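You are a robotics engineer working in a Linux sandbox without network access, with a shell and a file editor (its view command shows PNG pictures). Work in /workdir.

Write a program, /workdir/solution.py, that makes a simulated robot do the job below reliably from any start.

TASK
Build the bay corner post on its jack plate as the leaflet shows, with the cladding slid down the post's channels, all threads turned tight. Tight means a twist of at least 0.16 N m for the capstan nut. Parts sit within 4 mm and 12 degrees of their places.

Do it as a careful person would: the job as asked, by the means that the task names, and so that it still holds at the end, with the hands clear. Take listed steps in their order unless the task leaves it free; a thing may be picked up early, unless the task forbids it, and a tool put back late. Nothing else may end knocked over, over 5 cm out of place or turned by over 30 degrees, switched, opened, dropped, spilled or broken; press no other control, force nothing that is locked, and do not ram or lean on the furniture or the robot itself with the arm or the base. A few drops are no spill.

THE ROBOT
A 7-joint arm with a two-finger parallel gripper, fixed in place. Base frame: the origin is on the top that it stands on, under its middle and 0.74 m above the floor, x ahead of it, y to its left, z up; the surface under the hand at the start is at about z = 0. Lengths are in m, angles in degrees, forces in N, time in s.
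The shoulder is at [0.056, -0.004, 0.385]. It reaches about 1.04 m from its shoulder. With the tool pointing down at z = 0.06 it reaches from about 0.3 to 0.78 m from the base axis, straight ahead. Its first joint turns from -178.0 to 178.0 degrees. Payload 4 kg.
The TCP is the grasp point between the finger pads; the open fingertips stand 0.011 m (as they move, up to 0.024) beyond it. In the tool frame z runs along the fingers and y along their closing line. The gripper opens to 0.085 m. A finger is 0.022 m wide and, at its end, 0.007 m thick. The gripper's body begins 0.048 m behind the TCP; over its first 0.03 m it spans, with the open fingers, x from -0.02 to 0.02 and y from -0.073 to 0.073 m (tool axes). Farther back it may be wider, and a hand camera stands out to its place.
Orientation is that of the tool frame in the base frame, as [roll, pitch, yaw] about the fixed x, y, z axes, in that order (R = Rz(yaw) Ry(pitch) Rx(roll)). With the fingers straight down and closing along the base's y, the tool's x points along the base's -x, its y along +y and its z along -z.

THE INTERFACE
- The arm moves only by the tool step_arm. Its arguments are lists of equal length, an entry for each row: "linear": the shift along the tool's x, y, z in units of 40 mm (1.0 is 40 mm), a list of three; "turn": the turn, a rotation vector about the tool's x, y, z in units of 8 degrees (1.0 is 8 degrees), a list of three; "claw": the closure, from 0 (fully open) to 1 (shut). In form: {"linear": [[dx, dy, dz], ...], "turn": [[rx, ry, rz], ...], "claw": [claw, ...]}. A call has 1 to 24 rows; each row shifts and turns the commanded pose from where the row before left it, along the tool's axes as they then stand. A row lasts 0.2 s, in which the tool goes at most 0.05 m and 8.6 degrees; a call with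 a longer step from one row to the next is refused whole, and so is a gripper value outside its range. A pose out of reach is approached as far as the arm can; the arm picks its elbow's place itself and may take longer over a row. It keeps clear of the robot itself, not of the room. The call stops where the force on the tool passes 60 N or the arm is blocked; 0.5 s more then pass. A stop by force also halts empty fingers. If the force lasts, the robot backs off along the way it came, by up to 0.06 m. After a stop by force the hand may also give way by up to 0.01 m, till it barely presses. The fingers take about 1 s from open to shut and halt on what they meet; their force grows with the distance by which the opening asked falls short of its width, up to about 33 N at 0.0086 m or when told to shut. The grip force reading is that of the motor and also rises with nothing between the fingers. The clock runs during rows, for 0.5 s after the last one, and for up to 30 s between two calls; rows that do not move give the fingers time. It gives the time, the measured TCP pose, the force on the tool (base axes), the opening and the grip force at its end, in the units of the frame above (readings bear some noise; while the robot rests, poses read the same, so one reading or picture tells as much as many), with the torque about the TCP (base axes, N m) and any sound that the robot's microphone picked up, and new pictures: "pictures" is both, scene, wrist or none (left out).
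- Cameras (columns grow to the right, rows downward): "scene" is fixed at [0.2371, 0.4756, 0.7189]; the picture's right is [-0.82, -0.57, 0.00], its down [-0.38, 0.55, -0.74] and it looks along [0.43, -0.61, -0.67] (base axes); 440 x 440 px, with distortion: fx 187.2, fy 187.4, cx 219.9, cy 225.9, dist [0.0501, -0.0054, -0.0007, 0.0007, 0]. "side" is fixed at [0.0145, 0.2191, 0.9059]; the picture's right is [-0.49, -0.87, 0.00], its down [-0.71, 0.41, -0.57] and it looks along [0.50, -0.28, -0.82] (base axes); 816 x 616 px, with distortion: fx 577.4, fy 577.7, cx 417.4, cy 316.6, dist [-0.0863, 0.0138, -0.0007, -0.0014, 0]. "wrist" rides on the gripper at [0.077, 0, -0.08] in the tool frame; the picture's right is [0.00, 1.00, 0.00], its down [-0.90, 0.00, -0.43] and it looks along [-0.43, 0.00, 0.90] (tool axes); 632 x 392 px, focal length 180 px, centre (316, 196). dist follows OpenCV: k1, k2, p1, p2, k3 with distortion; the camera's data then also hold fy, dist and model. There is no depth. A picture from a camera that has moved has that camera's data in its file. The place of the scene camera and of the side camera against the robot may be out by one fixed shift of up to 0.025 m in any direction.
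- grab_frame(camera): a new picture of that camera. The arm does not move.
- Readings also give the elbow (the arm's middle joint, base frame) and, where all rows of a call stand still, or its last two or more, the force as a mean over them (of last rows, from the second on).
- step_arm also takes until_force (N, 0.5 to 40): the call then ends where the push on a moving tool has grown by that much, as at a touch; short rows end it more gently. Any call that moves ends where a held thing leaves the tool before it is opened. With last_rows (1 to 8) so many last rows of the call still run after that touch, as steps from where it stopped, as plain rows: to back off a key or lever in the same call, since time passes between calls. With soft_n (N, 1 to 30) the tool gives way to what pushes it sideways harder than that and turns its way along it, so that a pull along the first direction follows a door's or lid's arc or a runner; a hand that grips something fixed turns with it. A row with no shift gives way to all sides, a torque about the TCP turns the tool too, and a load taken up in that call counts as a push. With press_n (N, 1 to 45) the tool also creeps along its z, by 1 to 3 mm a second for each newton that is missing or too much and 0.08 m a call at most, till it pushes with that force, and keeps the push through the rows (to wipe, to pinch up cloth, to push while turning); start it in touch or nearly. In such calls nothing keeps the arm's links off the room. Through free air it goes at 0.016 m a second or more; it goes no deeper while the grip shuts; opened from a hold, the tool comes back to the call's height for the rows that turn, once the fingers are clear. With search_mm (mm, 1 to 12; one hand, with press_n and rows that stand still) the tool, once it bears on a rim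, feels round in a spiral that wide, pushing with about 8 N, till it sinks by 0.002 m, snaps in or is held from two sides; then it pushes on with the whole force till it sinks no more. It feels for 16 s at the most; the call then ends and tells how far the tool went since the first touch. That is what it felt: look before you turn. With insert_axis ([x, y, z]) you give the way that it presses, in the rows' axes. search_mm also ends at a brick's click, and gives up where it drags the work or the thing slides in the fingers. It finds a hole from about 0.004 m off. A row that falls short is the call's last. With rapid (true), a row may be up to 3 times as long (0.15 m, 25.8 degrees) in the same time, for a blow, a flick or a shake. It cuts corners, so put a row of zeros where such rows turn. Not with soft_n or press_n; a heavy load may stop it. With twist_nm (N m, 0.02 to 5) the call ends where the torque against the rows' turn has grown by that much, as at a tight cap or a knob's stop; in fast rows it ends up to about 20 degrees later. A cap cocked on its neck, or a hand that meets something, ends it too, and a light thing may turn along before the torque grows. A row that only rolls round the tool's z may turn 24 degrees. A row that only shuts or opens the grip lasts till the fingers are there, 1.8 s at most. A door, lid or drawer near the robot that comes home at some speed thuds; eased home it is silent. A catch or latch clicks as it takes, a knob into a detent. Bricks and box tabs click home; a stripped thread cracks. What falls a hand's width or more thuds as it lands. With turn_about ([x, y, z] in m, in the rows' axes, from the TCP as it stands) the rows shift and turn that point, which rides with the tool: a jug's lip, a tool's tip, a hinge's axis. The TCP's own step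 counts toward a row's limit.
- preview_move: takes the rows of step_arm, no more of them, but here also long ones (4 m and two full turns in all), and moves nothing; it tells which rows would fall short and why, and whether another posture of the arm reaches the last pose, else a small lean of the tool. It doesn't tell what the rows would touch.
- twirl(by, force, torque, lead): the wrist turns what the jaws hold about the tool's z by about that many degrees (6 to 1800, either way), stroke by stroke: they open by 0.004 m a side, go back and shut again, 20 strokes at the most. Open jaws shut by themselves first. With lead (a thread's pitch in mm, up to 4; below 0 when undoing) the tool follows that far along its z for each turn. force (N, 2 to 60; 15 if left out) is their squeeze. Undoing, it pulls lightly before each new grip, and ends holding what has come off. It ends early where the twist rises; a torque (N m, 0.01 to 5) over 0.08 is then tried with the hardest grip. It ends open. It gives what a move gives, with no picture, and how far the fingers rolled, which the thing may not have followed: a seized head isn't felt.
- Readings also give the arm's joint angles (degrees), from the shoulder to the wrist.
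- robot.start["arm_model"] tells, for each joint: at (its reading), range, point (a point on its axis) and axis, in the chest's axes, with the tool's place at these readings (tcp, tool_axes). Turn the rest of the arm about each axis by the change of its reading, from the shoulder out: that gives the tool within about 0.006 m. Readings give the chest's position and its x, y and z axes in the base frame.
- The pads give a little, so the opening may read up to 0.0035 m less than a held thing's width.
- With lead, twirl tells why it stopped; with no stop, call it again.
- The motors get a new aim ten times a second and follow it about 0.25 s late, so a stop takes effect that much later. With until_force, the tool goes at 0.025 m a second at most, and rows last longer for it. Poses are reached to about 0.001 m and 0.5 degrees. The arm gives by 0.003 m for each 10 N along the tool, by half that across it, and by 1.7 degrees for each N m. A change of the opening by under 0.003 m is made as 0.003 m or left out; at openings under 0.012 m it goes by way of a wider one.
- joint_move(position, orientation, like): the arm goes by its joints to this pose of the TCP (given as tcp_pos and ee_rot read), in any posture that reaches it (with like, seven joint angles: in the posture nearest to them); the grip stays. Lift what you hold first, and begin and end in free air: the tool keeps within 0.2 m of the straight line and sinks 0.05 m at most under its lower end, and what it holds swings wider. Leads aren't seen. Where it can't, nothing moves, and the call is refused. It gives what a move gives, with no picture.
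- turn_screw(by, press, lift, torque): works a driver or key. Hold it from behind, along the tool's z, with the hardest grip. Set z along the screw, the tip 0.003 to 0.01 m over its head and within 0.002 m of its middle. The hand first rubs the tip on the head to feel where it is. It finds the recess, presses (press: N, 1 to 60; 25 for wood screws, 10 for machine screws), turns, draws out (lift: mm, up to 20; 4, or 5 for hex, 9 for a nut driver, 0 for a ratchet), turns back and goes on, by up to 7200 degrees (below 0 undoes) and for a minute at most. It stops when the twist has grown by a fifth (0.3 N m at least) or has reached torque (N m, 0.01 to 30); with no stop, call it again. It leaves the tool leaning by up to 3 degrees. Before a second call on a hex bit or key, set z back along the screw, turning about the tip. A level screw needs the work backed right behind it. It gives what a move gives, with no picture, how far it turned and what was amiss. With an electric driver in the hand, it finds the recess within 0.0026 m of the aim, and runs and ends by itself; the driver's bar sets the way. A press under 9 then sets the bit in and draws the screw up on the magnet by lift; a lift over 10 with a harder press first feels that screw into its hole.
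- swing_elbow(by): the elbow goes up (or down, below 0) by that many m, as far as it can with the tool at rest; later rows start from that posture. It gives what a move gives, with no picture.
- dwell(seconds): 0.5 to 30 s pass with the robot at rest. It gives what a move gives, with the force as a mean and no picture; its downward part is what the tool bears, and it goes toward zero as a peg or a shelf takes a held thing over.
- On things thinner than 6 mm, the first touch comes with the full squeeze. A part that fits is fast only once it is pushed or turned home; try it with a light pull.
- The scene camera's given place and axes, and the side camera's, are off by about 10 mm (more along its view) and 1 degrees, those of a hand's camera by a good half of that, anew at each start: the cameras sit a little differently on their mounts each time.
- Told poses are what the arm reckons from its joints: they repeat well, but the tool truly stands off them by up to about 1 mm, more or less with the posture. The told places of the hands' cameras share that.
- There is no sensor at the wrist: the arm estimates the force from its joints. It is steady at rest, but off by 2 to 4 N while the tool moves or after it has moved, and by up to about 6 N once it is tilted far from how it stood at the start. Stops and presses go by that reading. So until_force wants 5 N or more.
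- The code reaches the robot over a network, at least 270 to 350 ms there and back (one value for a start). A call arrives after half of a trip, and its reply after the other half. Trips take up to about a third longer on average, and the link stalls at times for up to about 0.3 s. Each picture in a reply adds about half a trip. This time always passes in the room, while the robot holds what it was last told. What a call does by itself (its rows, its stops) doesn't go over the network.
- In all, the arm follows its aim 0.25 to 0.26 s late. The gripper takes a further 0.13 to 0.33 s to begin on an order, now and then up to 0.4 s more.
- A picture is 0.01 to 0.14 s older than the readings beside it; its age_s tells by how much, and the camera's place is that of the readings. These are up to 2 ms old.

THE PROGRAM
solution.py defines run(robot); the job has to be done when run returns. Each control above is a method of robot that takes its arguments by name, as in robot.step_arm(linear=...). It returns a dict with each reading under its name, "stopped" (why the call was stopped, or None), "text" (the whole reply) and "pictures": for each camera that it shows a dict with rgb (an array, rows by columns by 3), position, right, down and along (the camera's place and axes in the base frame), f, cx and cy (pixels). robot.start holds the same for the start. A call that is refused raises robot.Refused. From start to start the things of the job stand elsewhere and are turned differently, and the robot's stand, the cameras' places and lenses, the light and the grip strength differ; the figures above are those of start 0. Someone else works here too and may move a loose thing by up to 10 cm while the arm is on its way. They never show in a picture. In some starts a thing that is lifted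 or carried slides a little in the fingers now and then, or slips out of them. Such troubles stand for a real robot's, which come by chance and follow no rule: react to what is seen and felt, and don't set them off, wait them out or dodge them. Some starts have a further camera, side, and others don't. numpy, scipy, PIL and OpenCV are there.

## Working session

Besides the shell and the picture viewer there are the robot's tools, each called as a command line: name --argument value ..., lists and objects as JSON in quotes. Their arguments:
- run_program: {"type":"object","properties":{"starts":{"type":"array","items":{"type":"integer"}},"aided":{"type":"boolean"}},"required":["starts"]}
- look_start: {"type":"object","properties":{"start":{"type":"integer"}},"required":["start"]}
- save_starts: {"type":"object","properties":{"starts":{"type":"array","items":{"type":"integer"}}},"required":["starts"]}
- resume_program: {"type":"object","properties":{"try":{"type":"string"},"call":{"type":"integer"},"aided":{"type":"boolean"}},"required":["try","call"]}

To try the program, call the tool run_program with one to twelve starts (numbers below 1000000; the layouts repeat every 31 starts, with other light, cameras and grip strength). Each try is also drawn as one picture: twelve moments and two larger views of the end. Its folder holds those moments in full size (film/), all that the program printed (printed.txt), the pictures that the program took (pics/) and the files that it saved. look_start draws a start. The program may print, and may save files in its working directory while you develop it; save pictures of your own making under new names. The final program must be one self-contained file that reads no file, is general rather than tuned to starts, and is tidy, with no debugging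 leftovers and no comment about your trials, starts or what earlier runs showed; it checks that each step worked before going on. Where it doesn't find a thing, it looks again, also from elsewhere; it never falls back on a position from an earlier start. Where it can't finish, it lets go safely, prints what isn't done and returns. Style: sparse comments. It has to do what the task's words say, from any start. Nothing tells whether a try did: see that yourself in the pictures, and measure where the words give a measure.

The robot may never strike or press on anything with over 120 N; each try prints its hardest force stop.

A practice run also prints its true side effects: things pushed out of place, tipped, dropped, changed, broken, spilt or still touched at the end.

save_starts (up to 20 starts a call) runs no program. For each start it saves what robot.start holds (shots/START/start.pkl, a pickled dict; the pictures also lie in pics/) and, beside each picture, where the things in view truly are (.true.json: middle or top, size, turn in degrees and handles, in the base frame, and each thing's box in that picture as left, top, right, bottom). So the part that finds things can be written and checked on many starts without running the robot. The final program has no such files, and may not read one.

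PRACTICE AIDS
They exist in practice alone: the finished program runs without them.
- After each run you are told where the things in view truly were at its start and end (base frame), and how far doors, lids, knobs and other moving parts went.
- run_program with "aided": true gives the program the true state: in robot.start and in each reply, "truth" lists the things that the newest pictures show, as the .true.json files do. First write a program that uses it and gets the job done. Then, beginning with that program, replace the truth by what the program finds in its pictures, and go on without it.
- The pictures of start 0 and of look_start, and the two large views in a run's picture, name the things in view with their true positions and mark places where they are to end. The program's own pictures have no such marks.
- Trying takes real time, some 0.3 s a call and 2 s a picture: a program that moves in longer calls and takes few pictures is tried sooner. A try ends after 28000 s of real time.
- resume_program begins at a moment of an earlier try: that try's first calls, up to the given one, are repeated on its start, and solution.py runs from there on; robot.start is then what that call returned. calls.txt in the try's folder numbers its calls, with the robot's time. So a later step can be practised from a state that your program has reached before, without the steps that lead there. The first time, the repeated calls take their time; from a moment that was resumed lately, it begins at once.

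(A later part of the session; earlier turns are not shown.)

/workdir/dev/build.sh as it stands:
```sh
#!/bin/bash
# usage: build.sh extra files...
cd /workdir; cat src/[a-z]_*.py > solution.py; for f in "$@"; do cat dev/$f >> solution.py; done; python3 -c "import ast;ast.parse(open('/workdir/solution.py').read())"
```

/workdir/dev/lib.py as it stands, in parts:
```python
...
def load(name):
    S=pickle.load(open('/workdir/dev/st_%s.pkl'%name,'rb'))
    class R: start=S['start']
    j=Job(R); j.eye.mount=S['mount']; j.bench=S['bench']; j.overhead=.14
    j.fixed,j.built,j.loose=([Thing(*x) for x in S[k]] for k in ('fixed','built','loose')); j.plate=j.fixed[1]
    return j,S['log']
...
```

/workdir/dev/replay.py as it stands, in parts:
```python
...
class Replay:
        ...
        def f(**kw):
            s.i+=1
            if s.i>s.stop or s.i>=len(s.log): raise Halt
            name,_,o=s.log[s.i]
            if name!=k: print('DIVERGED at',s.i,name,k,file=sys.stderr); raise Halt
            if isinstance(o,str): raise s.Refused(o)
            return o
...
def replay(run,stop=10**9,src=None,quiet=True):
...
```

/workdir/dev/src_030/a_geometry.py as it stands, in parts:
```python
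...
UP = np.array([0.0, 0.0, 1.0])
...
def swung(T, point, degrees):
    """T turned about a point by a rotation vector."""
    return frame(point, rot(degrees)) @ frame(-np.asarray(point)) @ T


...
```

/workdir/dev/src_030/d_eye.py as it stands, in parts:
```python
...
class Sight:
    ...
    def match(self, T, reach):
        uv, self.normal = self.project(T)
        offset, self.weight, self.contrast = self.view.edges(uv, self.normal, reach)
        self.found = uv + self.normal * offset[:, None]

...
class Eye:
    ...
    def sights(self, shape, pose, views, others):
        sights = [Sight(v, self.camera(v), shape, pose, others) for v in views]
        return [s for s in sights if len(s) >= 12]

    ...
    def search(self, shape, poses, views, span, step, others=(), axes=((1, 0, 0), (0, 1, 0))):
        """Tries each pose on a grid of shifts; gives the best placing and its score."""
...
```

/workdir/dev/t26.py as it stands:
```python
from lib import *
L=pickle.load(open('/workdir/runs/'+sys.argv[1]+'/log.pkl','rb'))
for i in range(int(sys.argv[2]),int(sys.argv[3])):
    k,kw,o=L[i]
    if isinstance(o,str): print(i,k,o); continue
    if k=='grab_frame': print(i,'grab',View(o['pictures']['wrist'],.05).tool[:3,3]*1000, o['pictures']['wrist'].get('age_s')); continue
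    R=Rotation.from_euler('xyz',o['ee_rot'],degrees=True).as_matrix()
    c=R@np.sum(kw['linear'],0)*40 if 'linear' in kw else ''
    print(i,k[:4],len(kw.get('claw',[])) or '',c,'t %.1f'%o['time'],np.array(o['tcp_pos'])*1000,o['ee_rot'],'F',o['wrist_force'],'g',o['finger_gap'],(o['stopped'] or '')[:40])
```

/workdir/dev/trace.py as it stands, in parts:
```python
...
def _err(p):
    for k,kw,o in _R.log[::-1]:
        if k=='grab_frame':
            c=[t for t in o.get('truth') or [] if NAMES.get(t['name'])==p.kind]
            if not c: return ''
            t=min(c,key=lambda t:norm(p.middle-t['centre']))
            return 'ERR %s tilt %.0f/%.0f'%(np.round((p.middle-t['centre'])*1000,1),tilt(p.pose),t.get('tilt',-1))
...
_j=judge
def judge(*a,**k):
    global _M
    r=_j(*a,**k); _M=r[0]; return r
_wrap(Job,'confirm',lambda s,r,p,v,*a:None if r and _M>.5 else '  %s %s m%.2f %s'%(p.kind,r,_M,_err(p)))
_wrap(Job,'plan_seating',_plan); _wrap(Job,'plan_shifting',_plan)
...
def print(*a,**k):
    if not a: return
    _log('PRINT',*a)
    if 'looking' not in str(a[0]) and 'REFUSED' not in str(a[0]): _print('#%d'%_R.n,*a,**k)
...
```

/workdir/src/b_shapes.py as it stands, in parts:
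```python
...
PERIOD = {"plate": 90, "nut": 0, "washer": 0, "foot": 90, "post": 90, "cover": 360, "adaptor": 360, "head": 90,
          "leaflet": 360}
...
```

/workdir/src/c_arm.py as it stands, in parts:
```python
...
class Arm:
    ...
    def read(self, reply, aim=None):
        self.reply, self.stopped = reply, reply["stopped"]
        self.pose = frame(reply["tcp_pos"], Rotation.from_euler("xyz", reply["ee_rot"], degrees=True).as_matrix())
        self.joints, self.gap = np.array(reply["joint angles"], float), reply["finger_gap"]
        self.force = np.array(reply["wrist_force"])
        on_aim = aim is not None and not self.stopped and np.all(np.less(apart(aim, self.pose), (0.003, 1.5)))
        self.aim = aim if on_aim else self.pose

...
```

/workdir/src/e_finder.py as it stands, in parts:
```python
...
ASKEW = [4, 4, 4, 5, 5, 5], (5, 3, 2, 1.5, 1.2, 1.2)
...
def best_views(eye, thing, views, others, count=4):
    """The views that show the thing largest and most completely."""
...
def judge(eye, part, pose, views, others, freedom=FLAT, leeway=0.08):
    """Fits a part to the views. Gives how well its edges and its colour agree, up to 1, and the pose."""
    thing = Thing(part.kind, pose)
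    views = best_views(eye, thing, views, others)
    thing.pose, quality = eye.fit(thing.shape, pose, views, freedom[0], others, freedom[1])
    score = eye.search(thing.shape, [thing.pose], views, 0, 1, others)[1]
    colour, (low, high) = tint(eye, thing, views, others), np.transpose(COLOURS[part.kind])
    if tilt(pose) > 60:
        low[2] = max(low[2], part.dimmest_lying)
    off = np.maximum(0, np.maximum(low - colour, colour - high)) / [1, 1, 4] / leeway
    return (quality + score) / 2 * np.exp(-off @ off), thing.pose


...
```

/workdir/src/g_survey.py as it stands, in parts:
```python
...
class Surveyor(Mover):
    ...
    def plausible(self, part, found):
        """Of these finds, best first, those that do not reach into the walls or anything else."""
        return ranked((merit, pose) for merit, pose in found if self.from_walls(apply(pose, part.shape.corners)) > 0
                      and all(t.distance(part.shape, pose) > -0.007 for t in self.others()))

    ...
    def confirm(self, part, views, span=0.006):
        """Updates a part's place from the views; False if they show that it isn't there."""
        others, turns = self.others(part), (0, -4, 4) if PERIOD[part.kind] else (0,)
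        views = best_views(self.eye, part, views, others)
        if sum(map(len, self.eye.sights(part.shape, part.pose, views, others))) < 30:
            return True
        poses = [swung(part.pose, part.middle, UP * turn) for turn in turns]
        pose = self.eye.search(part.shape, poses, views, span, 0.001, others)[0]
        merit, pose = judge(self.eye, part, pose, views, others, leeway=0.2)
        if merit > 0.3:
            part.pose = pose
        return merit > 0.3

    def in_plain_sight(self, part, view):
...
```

```bash
cd /workdir; export OMP_NUM_THREADS=1; python3 - <<'E'
def sub(f,a,b):
    s=open(f).read(); assert s.count(a)==1,(f,a,s.count(a)); open(f,'w').write(s.replace(a,b))
sub('src/g_survey.py','''        others, turns = self.others(part), (0, -4, 4) if PERIOD[part.kind] else (0,)
        views = best_views(self.eye, part, views, others)
        if sum(map(len, self.eye.sights(part.shape, part.pose, views, others))) < 30:
            return True
        poses = [swung(part.pose, part.middle, UP * turn) for turn in turns]
        pose = self.eye.search(part.shape, poses, views, span, 0.001, others)[0]
        merit, pose = judge(self.eye, part, pose, views, others, leeway=0.2)
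        if merit > 0.3:
            part.pose = pose
        return merit > 0.3
''','''        def match(span, step, turns):
            poses = [swung(part.pose, part.middle, UP * turn) for turn in (turns if PERIOD[part.kind] else (0,))]
            guess = self.eye.search(part.shape, poses, views, span, step, others)[0]
            return judge(self.eye, part, guess, views, others, leeway=0.2)

        others = self.others(part)
        views = best_views(self.eye, part, views, others)
        if sum(map(len, self.eye.sights(part.shape, part.pose, views, others))) < 30:
            return True
        merit, pose = match(span, 0.001, (0, -4, 4))
        rivals = self.plausible(part, [match(0.04, 0.002, range(-20, 21, 4))]) if merit < self.SURE else []
        if merit < 0.3 or any(rival > merit + 0.12 for rival, _ in rivals):
            return False
        part.pose = pose
        return True
''')
sub('src/g_survey.py','> -0.007 for t in self.others()))','> -0.007 for t in self.others(part)))')
sub('src/e_finder.py','''    return (quality + score) / 2 * np.exp(-off @ off), thing.pose
''','''    return (quality + score) / 2 * np.exp(-off @ off) - 0.05 * (freedom is ASKEW), thing.pose
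''')
sub('dev/trace.py','''    r=_j(*a,**k); _M=r[0]; return r
''','''    r=_j(*a,**k); _M=r[0]; _MS.append(_M); return r
_MS=[0,0]
''')
sub('dev/trace.py',"""None if r and _M>.5 else '  %s %s m%.2f %s'%(p.kind,r,_M,_err(p)))""","""None if r and _M>.5 else '  %s %s m%.2f %.2f %s'%(p.kind,r,_MS[-2],_M,_err(p)))""")
E
cd dev; cat replay.py; cat > t66.py <<'E'
from lib import *
L=pickle.load(open('/workdir/runs/031_start2/log.pkl','rb'))
j,_=load('028_start234_110')
import re
txt=open('/workdir/runs/031_start2/dbg.txt').read(); print(re.findall('calibrate.*',txt)[-1])
E
python3 t66.py
```

```text
import pickle,sys,io,contextlib,os
class Halt(BaseException): pass
class Replay:
    class Refused(Exception): pass
    def __init__(s,log,stop): s.log=log; s.start=log[0][2]; s.i=0; s.stop=stop
    def __getattr__(s,k):
        def f(**kw):
            s.i+=1
            if s.i>s.stop or s.i>=len(s.log): raise Halt
            name,_,o=s.log[s.i]
            if name!=k: print('DIVERGED at',s.i,name,k,file=sys.stderr); raise Halt
            if isinstance(o,str): raise s.Refused(o)
            return o
        return f
def replay(run,stop=10**9,src=None,quiet=True):
    "runs the try's own program against its log; gives the namespace, the job and the log"
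    d='/workdir/runs/'+run
    log=pickle.load(open(d+'/log.pkl','rb'))
    ns={}; exec(compile(open(src or d+'/solution.py').read(),'sol','exec'),ns)
    ns['Spy'].save=lambda s:None; os.makedirs('/tmp/rp',exist_ok=True); os.chdir('/tmp/rp')
    jobs=[]; init=ns['Job'].__init__
    def hook(s,*a): jobs.append(s); init(s,*a)
    ns['Job'].__init__=hook
    with contextlib.redirect_stdout(io.StringIO() if quiet else sys.stdout):
        try: ns['run'](Replay(log,stop))
        except Halt: pass
        except Exception as e:
            import traceback; traceback.print_exc()
    return ns,jobs[0],log
calibrate True [ 5.53 -1.62  5.26] tilt [-0.05  0.05] yaw -0.09
```

```bash
cd /workdir/dev; export OMP_NUM_THREADS=1; cat > t66.py <<'E'
import replay as RP,sys,pickle,io,contextlib,os
def go(run):
    d='/workdir/runs/'+run; log=pickle.load(open(d+'/log.pkl','rb'))
    ns={}; exec(compile(open(d+'/solution.py').read(),'sol','exec'),ns); ns['Spy'].save=lambda s:None; os.makedirs('/tmp/rp'+run,exist_ok=True); os.chdir('/tmp/rp'+run)
    J=ns['Job']; old=J.confirm; out=[]
    def conf(s,part,views,span=.006):
        P0=part.pose; r=old(s,part,views,span); m=ns['_M']
        if r and m<.5:
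            others=s.others(part); T=ns['Thing'](part.kind,P0); V=ns['best_views'](s.eye,T,views,others)
            poses=[ns['swung'](P0,T.middle,ns['UP']*t) for t in (range(-20,21,4) if ns['PERIOD'][part.kind] else (0,))]
            g=s.eye.search(part.shape,poses,V,.04,.002,others)[0]; m2,P=ns['judge'](s.eye,T,g,V,others,leeway=.2)
            out.append('%s %.2f/%.2f(%.0f)%s'%(part.kind[:2],m,m2,1000*ns['apart'](P,part.pose)[0],'!' if m2>m+.12 else ''))
        return r
    J.confirm=conf
    with contextlib.redirect_stdout(io.StringIO()):
        try: ns['run'](RP.Replay(log,10**9))
        except RP.Halt: pass
    print(run,' '.join(out),flush=True)
for r in sys.argv[1:]: go(r)
E
python3 t66.py 031_start2 031_start1 > a.txt 2>&1 & python3 t66.py 031_start8 028_start241 > b.txt 2>&1; wait; cat a.txt b.txt
```

```text
031_start2 po 0.49/0.49(0) ad 0.49/0.49(0) ad 0.38/0.78(17)! ad 0.40/0.71(17)! ad 0.38/0.74(17)! ad 0.34/0.76(17)! ad 0.36/0.78(3)!
031_start1 ad 0.37/0.41(10) fo 0.48/0.45(4) fo 0.45/0.45(0) co 0.50/0.50(0)
031_start8 wa 0.38/0.39(1) wa 0.40/0.40(0) ad 0.43/0.43(0) fo 0.47/0.46(0)
Traceback (most recent call last):
  File "/workdir/dev/t66.py", line 19, in <module>
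    for r in sys.argv[1:]: go(r)
                           ~~^^^
  File "/workdir/dev/t66.py", line 16, in go
    try: ns['run'](RP.Replay(log,10**9))
         ~~~~~~~~~^^^^^^^^^^^^^^^^^^^^^^
  File "sol", line 1705, in run
  File "sol", line 1604, in run
  File "sol", line 1583, in install
  File "sol", line 1543, in attempt
  File "sol", line 1650, in g
  File "sol", line 1369, in pick
  File "/workdir/dev/t66.py", line 11, in conf
    g=s.eye.search(part.shape,poses,V,.04,.002,others)[0]; m2,P=ns['judge'](s.eye,T,g,V,others,leeway=.2)
                                                                ~~~~~~~~~~~^^^^^^^^^^^^^^^^^^^^^^^^^^^^^^
  File "sol", line 1686, in judge
TypeError: judge() got an unexpected keyword argument 'leeway'
```

```bash
cd /workdir; cp -r src dev/src_032; dev/build.sh dbg.py trace.py; cat > dev/check.py <<'E'
"check.py PREFIX: end-state verdict from each run's truth"
import glob,sys,re,os
for d in sorted(glob.glob('/workdir/runs/%s_*'%sys.argv[1])): print(d,[f for f in os.listdir(d)]); break
E
python3 dev/check.py 031
```

```text
/workdir/runs/031_start1 ['dbg.txt', 'film', 'calls.txt', 'solution.py', 'printed.txt', 'pics', 'log.pkl', 'film.png']
```

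run_program --starts '[243,244,245,246,247,248,249,250,251,252,253,254]' --aided true

```text
start 243: the program ran to its end; ended at 832 s after 301 calls; force stops 0; side effects: none; picture: runs/032_start243/film.png
truly, at the start (base frame, m): thrust washer middle [0.462, 0.473, 0.004], turned 70.0 degrees; post foot middle [0.132, 0.316, 0.015], turned 63.0 degrees; corner post middle [0.364, 0.182, 0.055], turned 108.0 degrees; frame adaptor middle [0.657, 0.334, 0.055], turned -125.0 degrees; frame adaptor middle [0.588, 0.229, 0.055], turned -165.0 degrees; corner cover middle [0.335, 0.455, 0.055], turned -31.0 degrees; post head middle [0.801, 0.347, 0.02], turned 154.0 degrees; capstan nut middle [0.519, 0.341, 0.009], turned -89.0 degrees; jack plate middle [0.4, 0.31, 0.03], turned 0.0 degrees
truly, at the end (base frame, m): thrust washer middle [0.4, 0.31, 0.036], turned 67.0 degrees; post foot middle [0.399, 0.31, 0.055], turned 0.0 degrees; corner post middle [0.4, 0.31, 0.101], turned 90.0 degrees; frame adaptor middle [0.432, 0.309, 0.101], turned 0.0 degrees; frame adaptor middle [0.399, 0.342, 0.101], turned 90.0 degrees; corner cover middle [0.394, 0.304, 0.101], turned 180.0 degrees; post head middle [0.401, 0.31, 0.158], turned 180.0 degrees; capstan nut middle [0.4, 0.31, 0.023], turned -89.0 degrees; jack plate middle [0.4, 0.31, 0.03], turned -1.0 degrees; leaflet middle [0.417, 0.641, 0.133], turned -6.0 degrees
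#299 The post is built.

start 244: the program ran to its end; ended at 685 s after 262 calls; force stops 0; side effects: none; picture: runs/032_start244/film.png
truly, at the start (base frame, m): thrust washer middle [0.426, 0.3, 0.004], turned 47.0 degrees; post foot middle [0.234, 0.277, 0.015], turned -103.0 degrees; corner post middle [0.318, 0.015, 0.055], turned 52.0 degrees; frame adaptor middle [0.514, 0.507, 0.055], turned 166.0 degrees; frame adaptor middle [0.619, 0.221, 0.055], turned 103.0 degrees; corner cover middle [0.194, 0.162, 0.055], turned 48.0 degrees; post head middle [0.605, 0.604, 0.02], turned -143.0 degrees; capstan nut middle [0.303, 0.107, 0.009], turned -56.0 degrees; leaflet middle [0.172, 0.505, 0.133], turned 38.0 degrees; jack plate middle [0.346, 0.219, 0.03], turned 45.0 degrees
truly, at the end (base frame, m): thrust washer middle [0.347, 0.219, 0.036], turned 47.0 degrees; post foot middle [0.346, 0.219, 0.055], turned -135.0 degrees; corner post middle [0.347, 0.218, 0.101], turned 135.0 degrees; frame adaptor middle [0.369, 0.24, 0.101], turned 45.0 degrees; frame adaptor middle [0.324, 0.241, 0.101], turned 135.0 degrees; corner cover middle [0.347, 0.211, 0.101], turned -135.0 degrees; post head middle [0.347, 0.218, 0.158], turned 135.0 degrees; capstan nut middle [0.346, 0.219, 0.023], turned -87.0 degrees; jack plate middle [0.346, 0.219, 0.03], turned 44.0 degrees; leaflet middle [0.172, 0.505, 0.133], turned 38.0 degrees
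#260 The post is built.

start 245: the program did not end by itself; ended at 92 s after 28 calls; force stops 0; side effects: none; picture: runs/032_start245/film.png
truly, at the start (base frame, m): thrust washer middle [0.444, 0.203, 0.004], turned -84.0 degrees; post foot middle [0.388, 0.473, 0.015], turned -130.0 degrees; corner post middle [0.108, 0.307, 0.055], turned 159.0 degrees; frame adaptor middle [0.596, 0.378, 0.055], turned 122.0 degrees; frame adaptor middle [0.719, 0.491, 0.055], turned 50.0 degrees; corner cover middle [0.16, 0.434, 0.055], turned -174.0 degrees; post head middle [0.72, 0.264, 0.02], turned 13.0 degrees; capstan nut middle [0.512, 0.365, 0.009], turned 85.0 degrees; jack plate middle [0.4, 0.31, 0.03], turned 0.0 degrees
truly, at the end (base frame, m): thrust washer middle [0.444, 0.203, 0.004], turned -84.0 degrees; post foot middle [0.388, 0.473, 0.015], turned -130.0 degrees; corner post middle [0.108, 0.307, 0.055], turned 159.0 degrees; frame adaptor middle [0.596, 0.378, 0.055], turned 122.0 degrees; frame adaptor middle [0.719, 0.491, 0.055], turned 50.0 degrees; corner cover middle [0.16, 0.434, 0.055], turned -174.0 degrees; post head middle [0.72, 0.264, 0.02], turned 13.0 degrees; capstan nut middle [0.512, 0.365, 0.009], turned 85.0 degrees; jack plate middle [0.4, 0.31, 0.03], turned 0.0 degrees

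start 246: the program ran to its end; ended at 962 s after 325 calls; force stops 0; side effects: none; picture: runs/032_start246/film.png
truly, at the start (base frame, m): thrust washer middle [0.649, -0.226, 0.004], turned 125.0 degrees; post foot middle [0.179, 0.115, 0.015], turned -70.0 degrees; corner post middle [0.305, 0.241, 0.055], turned 4.0 degrees; frame adaptor middle [0.602, 0.053, 0.055], turned 132.0 degrees; frame adaptor middle [0.716, -0.04, 0.055], turned -139.0 degrees; corner cover middle [0.463, 0.157, 0.055], turned 23.0 degrees; post head middle [0.497, -0.082, 0.02], turned -85.0 degrees; capstan nut middle [0.617, -0.141, 0.009], turned -56.0 degrees; jack plate middle [0.361, 0.078, 0.03], turned -45.0 degrees; leaflet middle [0.607, 0.329, 0.133], turned -42.0 degrees
truly, at the end (base frame, m): thrust washer middle [0.361, 0.077, 0.036], turned 172.0 degrees; post foot middle [0.361, 0.078, 0.055], turned -45.0 degrees; corner post middle [0.361, 0.078, 0.101], turned 45.0 degrees; frame adaptor middle [0.383, 0.101, 0.101], turned 45.0 degrees; frame adaptor middle [0.383, 0.056, 0.101], turned -45.0 degrees; corner cover middle [0.353, 0.078, 0.101], turned 135.0 degrees; post head middle [0.361, 0.079, 0.158], turned -45.0 degrees; capstan nut middle [0.361, 0.078, 0.023], turned -31.0 degrees; jack plate middle [0.361, 0.078, 0.03], turned -46.0 degrees; leaflet middle [0.607, 0.329, 0.133], turned -42.0 degrees
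#323 The post is built.

start 247: the program ran to its end; ended at 652 s after 225 calls; force stops 0; side effects: none; picture: runs/032_start247/film.png
truly, at the start (base frame, m): thrust washer middle [0.465, 0.37, 0.004], turned -92.0 degrees; post foot middle [0.129, 0.307, 0.015], turned 90.0 degrees; corner post middle [0.163, 0.425, 0.055], turned 132.0 degrees; frame adaptor middle [0.57, 0.416, 0.055], turned 73.0 degrees; frame adaptor middle [0.534, 0.304, 0.055], turned 1.0 degrees; corner cover middle [-0.02, 0.268, 0.055], turned 172.0 degrees; post head middle [0.738, 0.298, 0.02], turned -2.0 degrees; capstan nut middle [0.33, 0.485, 0.009], turned 107.0 degrees; leaflet middle [0.199, 0.655, 0.133], turned 6.0 degrees; jack plate middle [0.3, 0.31, 0.03], turned 0.0 degrees
truly, at the end (base frame, m): thrust washer middle [0.3, 0.31, 0.036], turned -32.0 degrees; post foot middle [0.3, 0.31, 0.055], turned 180.0 degrees; corner post middle [0.3, 0.31, 0.101], turned 179.0 degrees; frame adaptor middle [0.331, 0.31, 0.101], turned -1.0 degrees; frame adaptor middle [0.3, 0.343, 0.101], turned 89.0 degrees; corner cover middle [0.295, 0.305, 0.101], turned 179.0 degrees; post head middle [0.299, 0.311, 0.158], turned -1.0 degrees; capstan nut middle [0.3, 0.31, 0.023], turned 105.0 degrees; jack plate middle [0.3, 0.31, 0.03], turned -1.0 degrees; leaflet middle [0.199, 0.655, 0.133], turned 6.0 degrees
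#223 The post is built.

start 248: the program ran to its end; ended at 950 s after 329 calls; force stops 0; side effects: none; picture: runs/032_start248/film.png
truly, at the start (base frame, m): thrust washer middle [0.58, -0.137, 0.004], turned 87.0 degrees; post foot middle [0.387, 0.071, 0.015], turned -31.0 degrees; corner post middle [0.42, 0.185, 0.055], turned 130.0 degrees; frame adaptor middle [0.584, 0.059, 0.055], turned 53.0 degrees; frame adaptor middle [0.672, -0.426, 0.055], turned -35.0 degrees; corner cover middle [0.222, 0.182, 0.055], turned -127.0 degrees; post head middle [0.629, -0.285, 0.02], turned 28.0 degrees; capstan nut middle [0.381, -0.214, 0.009], turned 77.0 degrees; leaflet middle [0.672, 0.235, 0.133], turned -48.0 degrees; jack plate middle [0.502, -0.064, 0.03], turned -45.0 degrees
truly, at the end (base frame, m): thrust washer middle [0.502, -0.064, 0.036], turned 112.0 degrees; post foot middle [0.503, -0.064, 0.055], turned -45.0 degrees; corner post middle [0.503, -0.063, 0.101], turned 45.0 degrees; frame adaptor middle [0.526, -0.041, 0.101], turned 45.0 degrees; frame adaptor middle [0.526, -0.087, 0.101], turned -45.0 degrees; corner cover middle [0.496, -0.064, 0.101], turned 135.0 degrees; post head middle [0.504, -0.063, 0.158], turned 45.0 degrees; capstan nut middle [0.502, -0.064, 0.023], turned 91.0 degrees; jack plate middle [0.502, -0.064, 0.03], turned -46.0 degrees; leaflet middle [0.672, 0.235, 0.133], turned -48.0 degrees
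#327 The post is built.

start 249: the program ran to its end; ended at 635 s after 241 calls; force stops 0; side effects: none; picture: runs/032_start249/film.png
truly, at the start (base frame, m): thrust washer middle [0.573, 0.363, 0.004], turned -162.0 degrees; post foot middle [0.39, 0.351, 0.015], turned -125.0 degrees; corner post middle [0.378, 0.087, 0.055], turned -164.0 degrees; frame adaptor middle [0.528, 0.255, 0.055], turned 134.0 degrees; frame adaptor middle [0.556, 0.636, 0.055], turned 39.0 degrees; corner cover middle [0.251, 0.118, 0.055], turned -177.0 degrees; post head middle [0.669, 0.324, 0.02], turned 176.0 degrees; capstan nut middle [0.517, 0.427, 0.009], turned 175.0 degrees; jack plate middle [0.417, 0.219, 0.03], turned 45.0 degrees; leaflet middle [0.225, 0.503, 0.133], turned 48.0 degrees
truly, at the end (base frame, m): thrust washer middle [0.417, 0.219, 0.036], turned -164.0 degrees; post foot middle [0.416, 0.219, 0.055], turned -135.0 degrees; corner post middle [0.416, 0.219, 0.101], turned -135.0 degrees; frame adaptor middle [0.437, 0.242, 0.101], turned 45.0 degrees; frame adaptor middle [0.393, 0.241, 0.101], turned 135.0 degrees; corner cover middle [0.415, 0.211, 0.101], turned -135.0 degrees; post head middle [0.416, 0.219, 0.158], turned -136.0 degrees; capstan nut middle [0.417, 0.219, 0.023], turned 173.0 degrees; jack plate middle [0.417, 0.219, 0.03], turned 44.0 degrees; leaflet middle [0.225, 0.503, 0.133], turned 48.0 degrees
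#239 The post is built.

start 250: the program ran to its end; ended at 798 s after 271 calls; force stops 0; side effects: none; picture: runs/032_start250/film.png
truly, at the start (base frame, m): thrust washer middle [0.602, -0.11, 0.004], turned 166.0 degrees; post foot middle [0.36, 0.061, 0.015], turned 45.0 degrees; corner post middle [0.438, 0.213, 0.055], turned 8.0 degrees; frame adaptor middle [0.548, 0.112, 0.055], turned 32.0 degrees; frame adaptor middle [0.471, -0.192, 0.055], turned 58.0 degrees; corner cover middle [0.332, 0.234, 0.055], turned 43.0 degrees; post head middle [0.697, -0.316, 0.02], turned 52.0 degrees; capstan nut middle [0.892, -0.166, 0.009], turned 91.0 degrees; jack plate middle [0.502, -0.064, 0.03], turned -45.0 degrees; leaflet middle [0.729, 0.151, 0.133], turned -42.0 degrees
truly, at the end (base frame, m): thrust washer middle [0.503, -0.064, 0.036], turned 166.0 degrees; post foot middle [0.502, -0.064, 0.055], turned -45.0 degrees; corner post middle [0.503, -0.064, 0.101], turned -45.0 degrees; frame adaptor middle [0.526, -0.087, 0.101], turned -45.0 degrees; frame adaptor middle [0.526, -0.042, 0.101], turned 45.0 degrees; corner cover middle [0.496, -0.064, 0.101], turned 135.0 degrees; post head middle [0.504, -0.064, 0.158], turned 44.0 degrees; capstan nut middle [0.502, -0.064, 0.023], turned 119.0 degrees; jack plate middle [0.502, -0.064, 0.03], turned -46.0 degrees; leaflet middle [0.729, 0.151, 0.133], turned -42.0 degrees
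#269 The post is built.

start 251: the program ran to its end; ended at 750 s after 259 calls; force stops 0; side effects: none; picture: runs/032_start251/film.png
truly, at the start (base frame, m): thrust washer middle [0.38, 0.066, 0.004], turned -4.0 degrees; post foot middle [0.381, 0.335, 0.015], turned 79.0 degrees; corner post middle [0.374, 0.594, 0.055], turned -83.0 degrees; frame adaptor middle [0.453, 0.081, 0.055], turned -93.0 degrees; frame adaptor middle [0.447, -0.129, 0.055], turned -121.0 degrees; corner cover middle [0.125, 0.424, 0.055], turned -79.0 degrees; post head middle [0.327, -0.127, 0.02], turned 92.0 degrees; capstan nut middle [0.175, -0.092, 0.009], turned 28.0 degrees; leaflet middle [0.625, 0.22, 0.133], turned -88.0 degrees; jack plate middle [0.31, 0.2, 0.03], turned -90.0 degrees
truly, at the end (base frame, m): thrust washer middle [0.31, 0.2, 0.036], turned 142.0 degrees; post foot middle [0.31, 0.2, 0.055], turned 0.0 degrees; corner post middle [0.309, 0.2, 0.101], turned 180.0 degrees; frame adaptor middle [0.309, 0.167, 0.101], turned -90.0 degrees; frame adaptor middle [0.341, 0.2, 0.101], turned 0.0 degrees; corner cover middle [0.304, 0.205, 0.101], turned 90.0 degrees; post head middle [0.309, 0.199, 0.158], turned 179.0 degrees; capstan nut middle [0.31, 0.2, 0.023], turned -30.0 degrees; jack plate middle [0.31, 0.2, 0.03], turned -90.0 degrees; leaflet middle [0.625, 0.22, 0.133], turned -88.0 degrees
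#257 The post is built.

start 252: the program ran to its end; ended at 900 s after 288 calls; force stops 0; side effects: none; picture: runs/032_start252/film.png
truly, at the start (base frame, m): thrust washer middle [0.441, 0.229, 0.004], turned -21.0 degrees; post foot middle [0.616, -0.039, 0.015], turned 23.0 degrees; corner post middle [0.76, 0.23, 0.055], turned -127.0 degrees; frame adaptor middle [0.538, -0.133, 0.055], turned 76.0 degrees; frame adaptor middle [0.462, -0.039, 0.055], turned 3.0 degrees; corner cover middle [0.704, 0.133, 0.055], turned -43.0 degrees; post head middle [0.301, -0.043, 0.02], turned -175.0 degrees; capstan nut middle [0.587, 0.205, 0.009], turned -120.0 degrees; leaflet middle [0.795, -0.109, 0.133], turned -136.0 degrees
truly, at the end (base frame, m): thrust washer middle [0.538, 0.099, 0.036], turned -51.0 degrees; post foot middle [0.538, 0.099, 0.055], turned 44.0 degrees; corner post middle [0.539, 0.099, 0.101], turned -136.0 degrees; frame adaptor middle [0.515, 0.077, 0.101], turned -136.0 degrees; frame adaptor middle [0.561, 0.077, 0.101], turned -46.0 degrees; corner cover middle [0.539, 0.107, 0.101], turned 44.0 degrees; post head middle [0.539, 0.099, 0.158], turned -136.0 degrees; capstan nut middle [0.537, 0.099, 0.023], turned -151.0 degrees; jack plate middle [0.537, 0.099, 0.03], turned -136.0 degrees; leaflet middle [0.795, -0.109, 0.133], turned -136.0 degrees
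#286 The post is built.

start 253: the program ran to its end; ended at 382 s after 142 calls; force stops 0; side effects: bay nut on the floor; picture: runs/032_start253/film.png
truly, at the start (base frame, m): thrust washer middle [0.594, -0.141, 0.004], turned -136.0 degrees; post foot middle [0.391, -0.131, 0.015], turned 170.0 degrees; corner post middle [0.436, 0.217, 0.055], turned 74.0 degrees; frame adaptor middle [0.733, -0.073, 0.055], turned -87.0 degrees; frame adaptor middle [0.632, -0.2, 0.055], turned -94.0 degrees; corner cover middle [0.579, 0.033, 0.055], turned 81.0 degrees; post head middle [0.629, -0.388, 0.02], turned 38.0 degrees; capstan nut middle [0.814, -0.151, 0.009], turned -163.0 degrees; jack plate middle [0.502, -0.064, 0.03], turned -45.0 degrees
truly, at the end (base frame, m): thrust washer middle [0.594, -0.141, 0.004], turned -136.0 degrees; post foot middle [0.391, -0.131, 0.015], turned 170.0 degrees; corner post middle [0.436, 0.217, 0.055], turned 74.0 degrees; frame adaptor middle [0.733, -0.073, 0.055], turned -87.0 degrees; frame adaptor middle [0.632, -0.2, 0.055], turned -94.0 degrees; corner cover middle [0.579, 0.033, 0.055], turned 81.0 degrees; post head middle [0.629, -0.388, 0.02], turned 38.0 degrees; capstan nut middle [0.305, 0.81, -0.718], turned -121.0 degrees
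#141 Stopped: not found: nut. Not fitted: nut, washer, foot, post, cover, adaptor, adaptor, head

start 254: the program ran to its end; ended at 921 s after 330 calls; force stops 0; side effects: none; picture: runs/032_start254/film.png
truly, at the start (base frame, m): thrust washer middle [0.607, 0.15, 0.004], turned -47.0 degrees; post foot middle [0.721, 0.486, 0.015], turned -129.0 degrees; corner post middle [0.694, 0.214, 0.055], turned -167.0 degrees; frame adaptor middle [0.489, 0.023, 0.055], turned 133.0 degrees; frame adaptor middle [0.485, -0.126, 0.055], turned -116.0 degrees; corner cover middle [0.84, 0.398, 0.055], turned -41.0 degrees; post head middle [0.38, 0.029, 0.02], turned -55.0 degrees; capstan nut middle [0.504, 0.122, 0.009], turned 108.0 degrees; leaflet middle [0.777, 0.029, 0.133], turned -134.0 degrees
truly, at the end (base frame, m): thrust washer middle [0.538, 0.241, 0.036], turned -16.0 degrees; post foot middle [0.538, 0.241, 0.055], turned -135.0 degrees; corner post middle [0.537, 0.241, 0.101], turned -136.0 degrees; frame adaptor middle [0.514, 0.218, 0.101], turned -135.0 degrees; frame adaptor middle [0.56, 0.218, 0.101], turned -45.0 degrees; corner cover middle [0.537, 0.249, 0.101], turned 45.0 degrees; post head middle [0.538, 0.241, 0.158], turned -46.0 degrees; capstan nut middle [0.537, 0.24, 0.023], turned 104.0 degrees; jack plate middle [0.537, 0.24, 0.03], turned -136.0 degrees; leaflet middle [0.777, 0.029, 0.133], turned -134.0 degrees
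#328 The post is built.
```

```bash
cd /workdir/runs; tail -12 032_start245/dbg.txt | cut -c1-200; cat 032_start245/printed.txt | tail; tail -3 032_start245/calls.txt | cut -c1-200; ls -la 032_start245; echo; sed -n '12,40p' 032_start253/dbg.txt | cut -c1-190; cd ../dev; python3 t26.py 032_start253 29 50 | cut -c1-220
```

```text
#8 find_leaflet 3 views [-28.06 234.28  -0.33] tilt [-0.02  0.03] yaw 2.48
#18 calibrate True [ 2.82 -3.26 -5.43] tilt [-0.42 -0.35] yaw -0.45
#18 calibrate True [ 2.82 -3.26 -5.43] tilt [-0.42 -0.35] yaw -0.45
#18 find_leaflet 8 views [-33.18 248.81   0.42] tilt [ 0.16 -0.06] yaw 3.25
#28 candidates foot () [0.76 0.37 0.33 0.33] [-11.76 163.33   1.03] tilt [-0.   -0.05] yaw 49.59
#28 candidates head () [0.7  0.36 0.29 0.27] [320.5  -46.72   0.28] tilt [-0.03 -0.01] yaw 12.83
#28 candidates nut () [0.7  0.24 0.17 0.16] [112.98  54.85  -0.72] tilt [ 0. -0.] yaw 0.01
#28 candidates washer () [0.67 0.28 0.24 0.21] [  43.98 -107.84   -0.36] tilt [ 0. -0.] yaw 0.00
26 89.8 s grab_frame
27 91.6 s joint_move
28 92.0 s grab_frame
total 1276
drwxr-xr-x   4 agent agent    4096 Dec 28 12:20 .
drwxr-xr-x 143 agent agent    4096 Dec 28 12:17 ..
-rw-r--r--   1 agent agent     573 Jan  1  1970 calls.txt
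-rw-r--r--   1 agent agent     669 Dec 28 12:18 dbg.txt
drwxr-xr-x   2 agent agent    4096 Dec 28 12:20 film
-rw-r--r--   1 agent agent 1188410 Jan  1  1970 film.png
drwxr-xr-x   2 agent agent    4096 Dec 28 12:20 pics
-rw-r--r--   1 agent agent       0 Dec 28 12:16 printed.txt
-rw-r--r--   1 agent agent   89994 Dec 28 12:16 solution.py

#29 candidates adaptor () [0.6  0.23 0.2  0.12] [146.65 178.76   0.03] tilt [ 0.01 -0.03] yaw -42.70
#29 plan_seating nut none
#29 plan_shifting nut lean 20 w 44 play 16 goal [ 111.73 -219.93   -1.5 ] tilt [0. 0.] yaw -14.95
#37 pick nut t 128 z 27.1 F [0.0, 2.3, -1.3] gap 44.0 stop 
#38 stand RAISED Lost('the nut slipped out of the fingers')
PRINT the nut slipped out of the fingers; looking for it
#47 confirm   washer True m0.49 0.49 ERR [ 0.1  1.6 -0.6] tilt 0/0
#47 candidates nut (0, 0.008) [0.72 0.6  0.26 0.01] [284.34 162.11  -1.28] tilt [0. 0.] yaw 45.05
#53 candidates nut (0, 0.008) [0.69 0.57 0.25 0.21] [284.65 162.34  -1.4 ] tilt [-0.  0.] yaw 45.05
#53 candidates nut (0.018, 0.03, 0.045) [0.37 0.23 0.07] [285.63 160.99  16.5 ] tilt [ 0. -0.] yaw 45.05
#53 inspect nut 0.69 [284.65 162.34  -1.4 ] tilt [-0.  0.] yaw 45.05 ERR [ 1.7  0.4 -1.5] tilt 0/0
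#53 refind nut [284.65 162.34  -1.4 ] tilt [-0.  0.] yaw 45.05
#53 plan_seating nut none
#53 plan_shifting nut lean 20 w 44 play 16 goal [ 111.73 -219.93   -1.5 ] tilt [0. 0.] yaw 5.05
#61 pick nut t 191 z 26.3 F [0.8, -0.3, -0.1] gap 44.0 stop 
#65    grip nut [0.65 0.41 0.65 0.45 0.65] d [ 0.36  0.59 -1.02] [ 0.35 -0.61  0.12] ERR [-0.3  0.4 -0.2] tilt 1/0
#67    grip nut [0.57 0.57 0.56 0.57 0.56] d [ 0.21 -0.1  -0.39] [ 0.79 -0.17  0.3 ] ERR [ 0.2 -0.3 -0.2] tilt 1/1
#69 lower   6 t 207 z 26.9 F [0.1, 1.5, -1.4] gap 44.0 stop stopped in row 6: the force on part z 0.9
#71 stand nut
#71 plan_seating nut lean 0 w 44 play 16 goal 30
#83 pick nut t 229 z 24.3 F [0.7, 0.6, 0.9] gap 42.8 stop 
#85 insert RAISED Lost('the nut slipped out of the fingers')
PRINT the nut slipped out of the fingers; looking for it
#97 fit    plate q0.64 s0.87 d [0.07 0.03 1.69] [-0.01  0.01  0.03]
#97 fit    nut q0.14 s0.21 d [ 0.68  0.19 -0.1 ] [ 0.26 -0.7  -0.  ]
#97 find_on_stack nut False m0.00 [  0.89  -0.74 143.71] tilt [-0.09  0.17] yaw 29.84 ERR [ 197.8 -874.9  870.6] tilt 0/90
#97 candidates nut (0, 0.008) [0.01 0.01 0.01 0.01] [ 273.79 -103.97    6.5 ] tilt [ 0. -0.] yaw 45.05
#97 candidates nut (0.018, 0.03, 0.045) [0.2  0.12 0.02 0.01] [ -28.66 -117.08   28.67] tilt [ 0. -0.] yaw 45.05
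#108 candidates nut (0, 0.008) [ 0.01  0.01  0.01 -0.02] [163.98  -5.22  -1.49] tilt [-0. -0.] yaw -0.00
29 grab [ 748.01 -301.05  325.24] 0.016
30 step 1 [0. 0. 0.] t 116.2 [ 747.3 -300.7  325.2] [179.9, -12.0, -25.1] F [-0.4, 0.4, -1.5] g 0.0604 
31 join   t 119.3 [ 814.7 -151.1  166.6] [180.0, -19.7, -15.2] F [-0.9, 0.1, -1.0] g 0.0604 
32 grab [ 815.19 -151.74  167.1 ] 0.045
33 step 6 [  -1.6     1.07 -100.22] t 122.0 [ 812.1 -150.8   67.1] [-179.9, -20.2, -15.3] F [-1.0, -1.6, -0.6] g 0.0604 
34 grab [ 812.48 -150.73   67.06] 0.019
35 step 5 [  0.44   0.13 -40.01] t 125.0 [ 812.5 -150.5   26.5] [-179.9, -20.1, -15.3] F [-0.3, 2.3, -1.1] g 0.0604 
36 grab [ 812.99 -150.59   26.85] 0.038
37 step 1 [0. 0. 0.] t 127.8 [ 812.3 -150.3   27.1] [180.0, -20.1, -15.3] F [0.0, 2.3, -1.3] g 0.044 
38 step 8 [ -0.56  -0.1  144.96] t 129.6 [ 811.5 -150.2  105.6] [-179.9, -20.2, -15.3] F [0.4, 0.0, -2.0] g 0.0204 stopped in row 5: the held thing left th
39 step 1 [0. 0. 0.] t 131.3 [ 812.2 -150.2  106.2] [-179.9, -20.3, -15.3] F [1.2, 0.0, -1.5] g 0.0328 
40 step 4 [ 0.    0.   65.64] t 132.9 [ 811.  -150.2  171.3] [-179.9, -20.2, -15.3] F [0.5, 0.0, -2.1] g 0.0328 
41 step 1 [0. 0. 0.] t 135.0 [ 811.5 -150.1  171.7] [-179.9, -20.3, -15.3] F [0.3, -0.3, -2.1] g 0.0852 
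42 join   t 137.2 [ 768.1 -142.8  265.2] [-180.0, -12.3, -10.5] F [1.6, 0.7, -0.2] g 0.0852 
43 grab [ 768.67 -142.91  264.95] 0.014
44 join   t 141.9 [ 785.5 -293.6  230.4] [-179.9, -23.9, 29.3] F [0.1, 1.0, 0.1] g 0.0852 
45 grab [ 786.02 -293.47  230.56] 0.045
46 join   t 146.0 [ 702.3 -200.1  245.8] [-179.9, -11.9, 89.3] F [1.7, -1.2, 0.1] g 0.0852 
47 grab [ 702.87 -200.28  246.29] 0.031
48 join   t 154.4 [ 769.2 -141.7  175.3] [-179.8, -12.1, -10.3] F [1.0, -0.1, -1.0] g 0.0852 
49 grab [ 769.98 -141.64  175.96] 0.033
```

```bash
cd /workdir/dev; (dmesg 2>/dev/null | tail -5); cat /sys/fs/cgroup/memory.events /sys/fs/cgroup/memory.max /sys/fs/cgroup/memory.peak 2>/dev/null; free -m; df -h /workdir /tmp | cat; python3 t26.py 032_start253 82 88 | cut -c1-220; cat slips.py; ls ../runs/032_start245/pics | head -40 | tr '\n' ' '
```

```text
               total        used        free      shared  buff/cache   available
Mem:            3984         364        3124          13         723        3619
Swap:              0           0           0
Filesystem      Size  Used Avail Use% Mounted on
/dev/vda        252G   16G   66G  19% /
/dev/vda        252G   16G   66G  19% /
82 step 1 [-0.08 -0.7  -0.  ] t 226.4 [ 425.3 -298.2   24. ] [-180.0, 0.1, -40.0] F [0.3, 0.7, 0.7] g 0.06 
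83 step 1 [0. 0. 0.] t 228.6 [ 425.5 -298.4   24.3] [-179.9, 0.1, -40.0] F [0.7, 0.6, 0.9] g 0.0428 
84 step 8 [  0.03  -0.35 144.99] t 231.1 [ 425.6 -298.4  169.3] [-179.9, 0.1, -40.0] F [0.4, -0.1, -2.2] g 0.0428 
85 join   t 233.7 [502.8 -65.3 169.2] [179.9, 0.1, -15.2] F [0.8, -0.9, -1.2] g 0.0132 the held thing left the tool; the comman
86 step 1 [0. 0. 0.] t 235.4 [502.9 -65.5 169.3] [179.9, 0.1, -15.2] F [0.9, -0.8, -1.3] g 0.0248 
87 step 1 [0. 0. 0.] t 237.5 [502.9 -65.5 169.3] [179.9, 0.1, -15.2] F [1.0, -0.6, -1.2] g 0.0852 
import pickle,sys,glob,numpy as np
for d in sorted(sum([glob.glob('/workdir/runs/%s_start*'%r) for r in sys.argv[1:]],[])):
    try: L=pickle.load(open(d+'/log.pkl','rb'))
    except Exception as e: continue
    t0=None; n=0; out=[]
    for i,(k,kw,o) in enumerate(L):
        if isinstance(o,str): continue
        if k=='step_arm' and kw['claw'][-1]==1 and t0 is None: t0=o['time']; p0=np.array(o['tcp_pos']); g0=o['finger_gap']; i0=i; n+=1
        elif t0 is not None and 'finger_gap' in o:
            if k=='step_arm' and kw['claw'][-1]<1: t0=None
            elif 'left the' in (o['stopped'] or '') or o['finger_gap']<g0-.005:
                out.append('#%d w%.0f %s call+%d dt %.1f d %s %s'%(i,g0*1000,k,i-i0,o['time']-t0,np.round((np.array(o['tcp_pos'])-p0)*1000),(o['stopped'] or '')[:25])); t0=None
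    print(d[-11:],n,'grips'); [print('    ',x) for x in out]
000_scene.json 000_scene.png 000_side.json 000_side.png 000_wrist.json 000_wrist.png 005_wrist.json 005_wrist.png 008_wrist.json 008_wrist.png 010_wrist.json 010_wrist.png 013_wrist.json 013_wrist.png 015_wrist.json 015_wrist.png 018_wrist.json 018_wrist.png 021_wrist.json 021_wrist.png 023_wrist.json 023_wrist.png 026_wrist.json 026_wrist.png 028_wrist.json 028_wrist.png 031_wrist.json 031_wrist.png 033_wrist.json 033_wrist.png 036_wrist.json 036_wrist.png 
```

View /workdir/runs/032_start253/film.png

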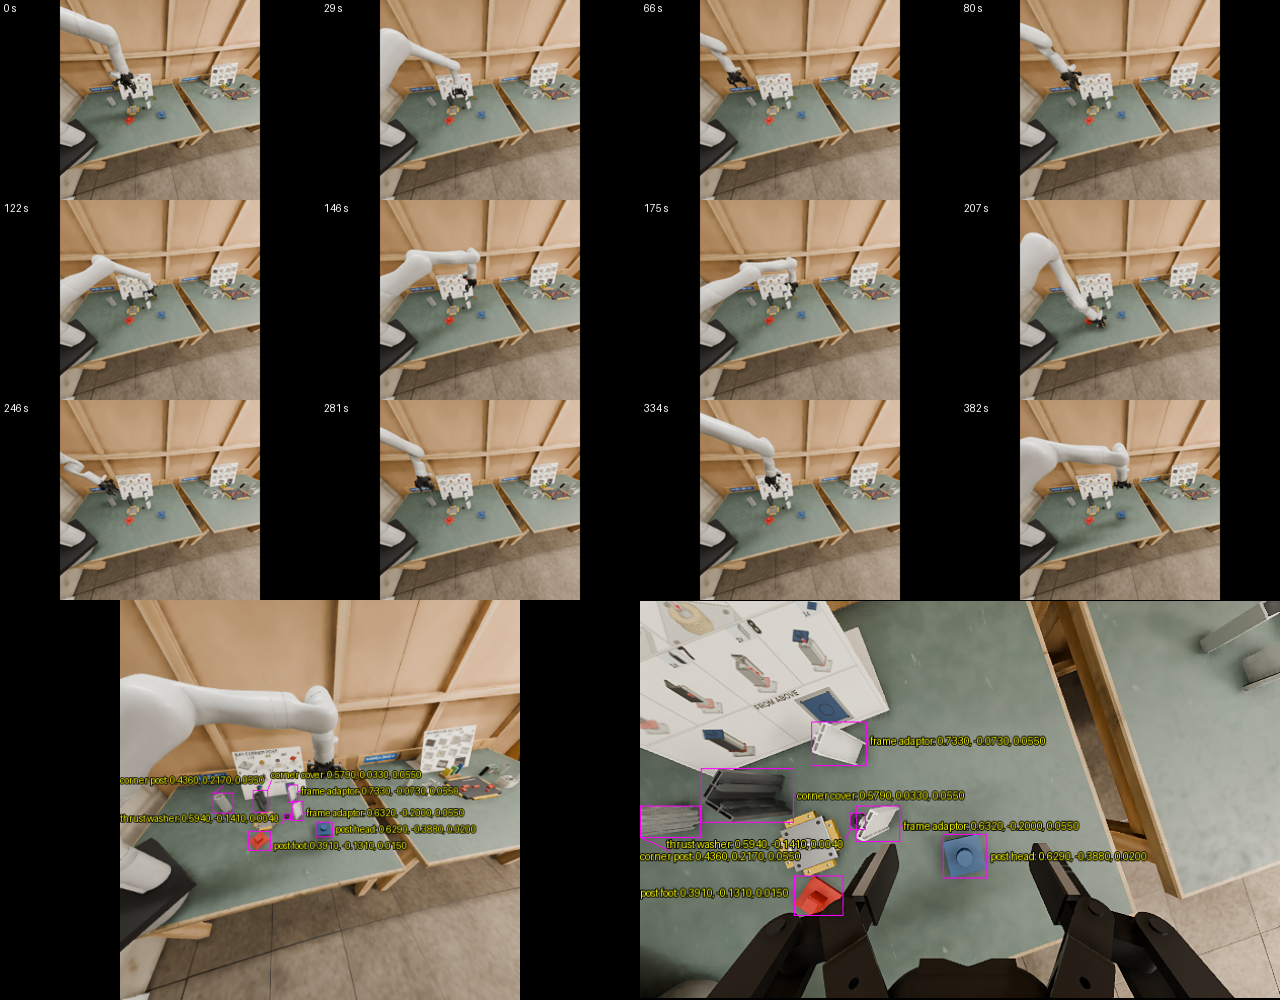

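```bash
cd /workdir/dev; cat > t67.py <<'E'
import replay as RP,resource,sys,time
t=time.time(); RP.replay(sys.argv[1],int(sys.argv[2])); print('peak MB',resource.getrusage(resource.RUSAGE_SELF).ru_maxrss/1024,'cpu',time.process_time(),'wall',time.time()-t)
E
python3 t67.py 032_start244 30; python3 t67.py 032_start253 150; ls -la ../runs/032_start2*/log.pkl | awk '{print $5/1e6}' | tr '\n' ' '; python3 slips.py 028 029 032 | grep -v grips | cut -c1-100
```

```text
peak MB 503.5 cpu 45.930741386 wall 37.66993808746338
peak MB 623.33203125 cpu 88.901708025 wall 66.32752084732056
67.4917 56.2542 74.231 48.7298 74.2437 48.7742 59.2435 55.4992 65.9714 43.2953 74.2503      #85 w33 step_arm call+1 dt 2.3 d [  0.   0. 114.] stopped in row 7: the hel
     #257 w35 joint_move call+2 dt 4.3 d [ 16.  17. 147.] the held thing left the t
     #40 w44 step_arm call+1 dt 2.5 d [  0.   0. 144.] stopped in row 8: the hel
     #176 w64 step_arm call+1 dt 2.1 d [ 1.  0. 91.] stopped in row 5: the hel
     #43 w44 joint_move call+2 dt 4.8 d [ 37. 155. 144.] the held thing left the t
     #147 w64 step_arm call+1 dt 2.3 d [ -1.  -0. 111.] stopped in row 7: the hel
     #140 w64 step_arm call+1 dt 1.9 d [ 1.  0. 80.] stopped in row 5: the hel
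     #212 w54 joint_move call+2 dt 6.1 d [ 13.  99. 158.] the held thing left the t
     #111 w46 joint_move call+3 dt 10.6 d [-389.   25.  175.] the held thing left the t
     #198 w65 step_arm call+1 dt 2.0 d [  0.   0. 105.] stopped in row 6: the hel
     #244 w54 step_arm call+1 dt 2.1 d [  0.   0. 125.] stopped in row 7: the hel
     #345 w35 joint_move call+2 dt 5.2 d [224.  95. 162.] the held thing left the t
     #40 w44 step_arm call+1 dt 1.7 d [-0.  0. 75.] stopped in row 5: the hel
     #69 w43 step_arm call+1 dt 1.5 d [-0.  0. 70.] stopped in row 4: the hel
     #224 w54 joint_move call+2 dt 5.6 d [ 55.  26. 161.] the held thing left the t
     #72 w33 step_arm call+1 dt 2.2 d [  1.  -0. 135.] stopped in row 8: the hel
     #146 w54 step_arm call+1 dt 2.0 d [  0.   0. 112.] stopped in row 7: the hel
     #181 w56 step_arm call+3 dt 5.4 d [-17. -34. 167.] stopped in row 8: the hel
     #94 w35 step_arm call+1 dt 1.7 d [ 0.  0. 71.] stopped in row 4: the hel
     #169 w54 step_arm call+1 dt 1.9 d [ 0.  0. 69.] stopped in row 4: the hel
     #255 w35 step_arm call+1 dt 1.9 d [-1. -0. 64.] stopped in row 4: the hel
     #69 w36 step_arm call+1 dt 1.5 d [ 0. -0. 66.] stopped in row 4: the hel
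     #131 w33 step_arm call+1 dt 1.6 d [ 8.  5. 75.] stopped in row 5: the hel
     #259 w54 step_arm call+1 dt 2.4 d [ -0.  -0. 133.] stopped in row 8: the hel
     #138 w54 step_arm call+1 dt 2.0 d [-0. -1. 70.] stopped in row 4: the hel
     #270 w35 step_arm call+1 dt 1.8 d [ 0.  0. 72.] stopped in row 4: the hel
     #209 w35 joint_move call+2 dt 4.9 d [ 42.   7. 180.] the held thing left the t
     #245 w34 step_arm call+1 dt 2.2 d [  0.   0. 103.] stopped in row 6: the hel
     #38 w44 step_arm call+1 dt 1.8 d [-1.  0. 78.] stopped in row 5: the hel
     #85 w43 joint_move call+2 dt 5.1 d [ 77. 233. 145.] the held thing left the t
     #92 w33 step_arm call+1 dt 3.0 d [  1.  -0. 147.] stopped in row 8: the hel
     #121 w33 step_arm call+1 dt 2.3 d [  0.   0. 133.] stopped in row 7: the hel
     #266 w54 joint_move call+2 dt 5.0 d [ 91. 289. 176.] the held thing left the t
```

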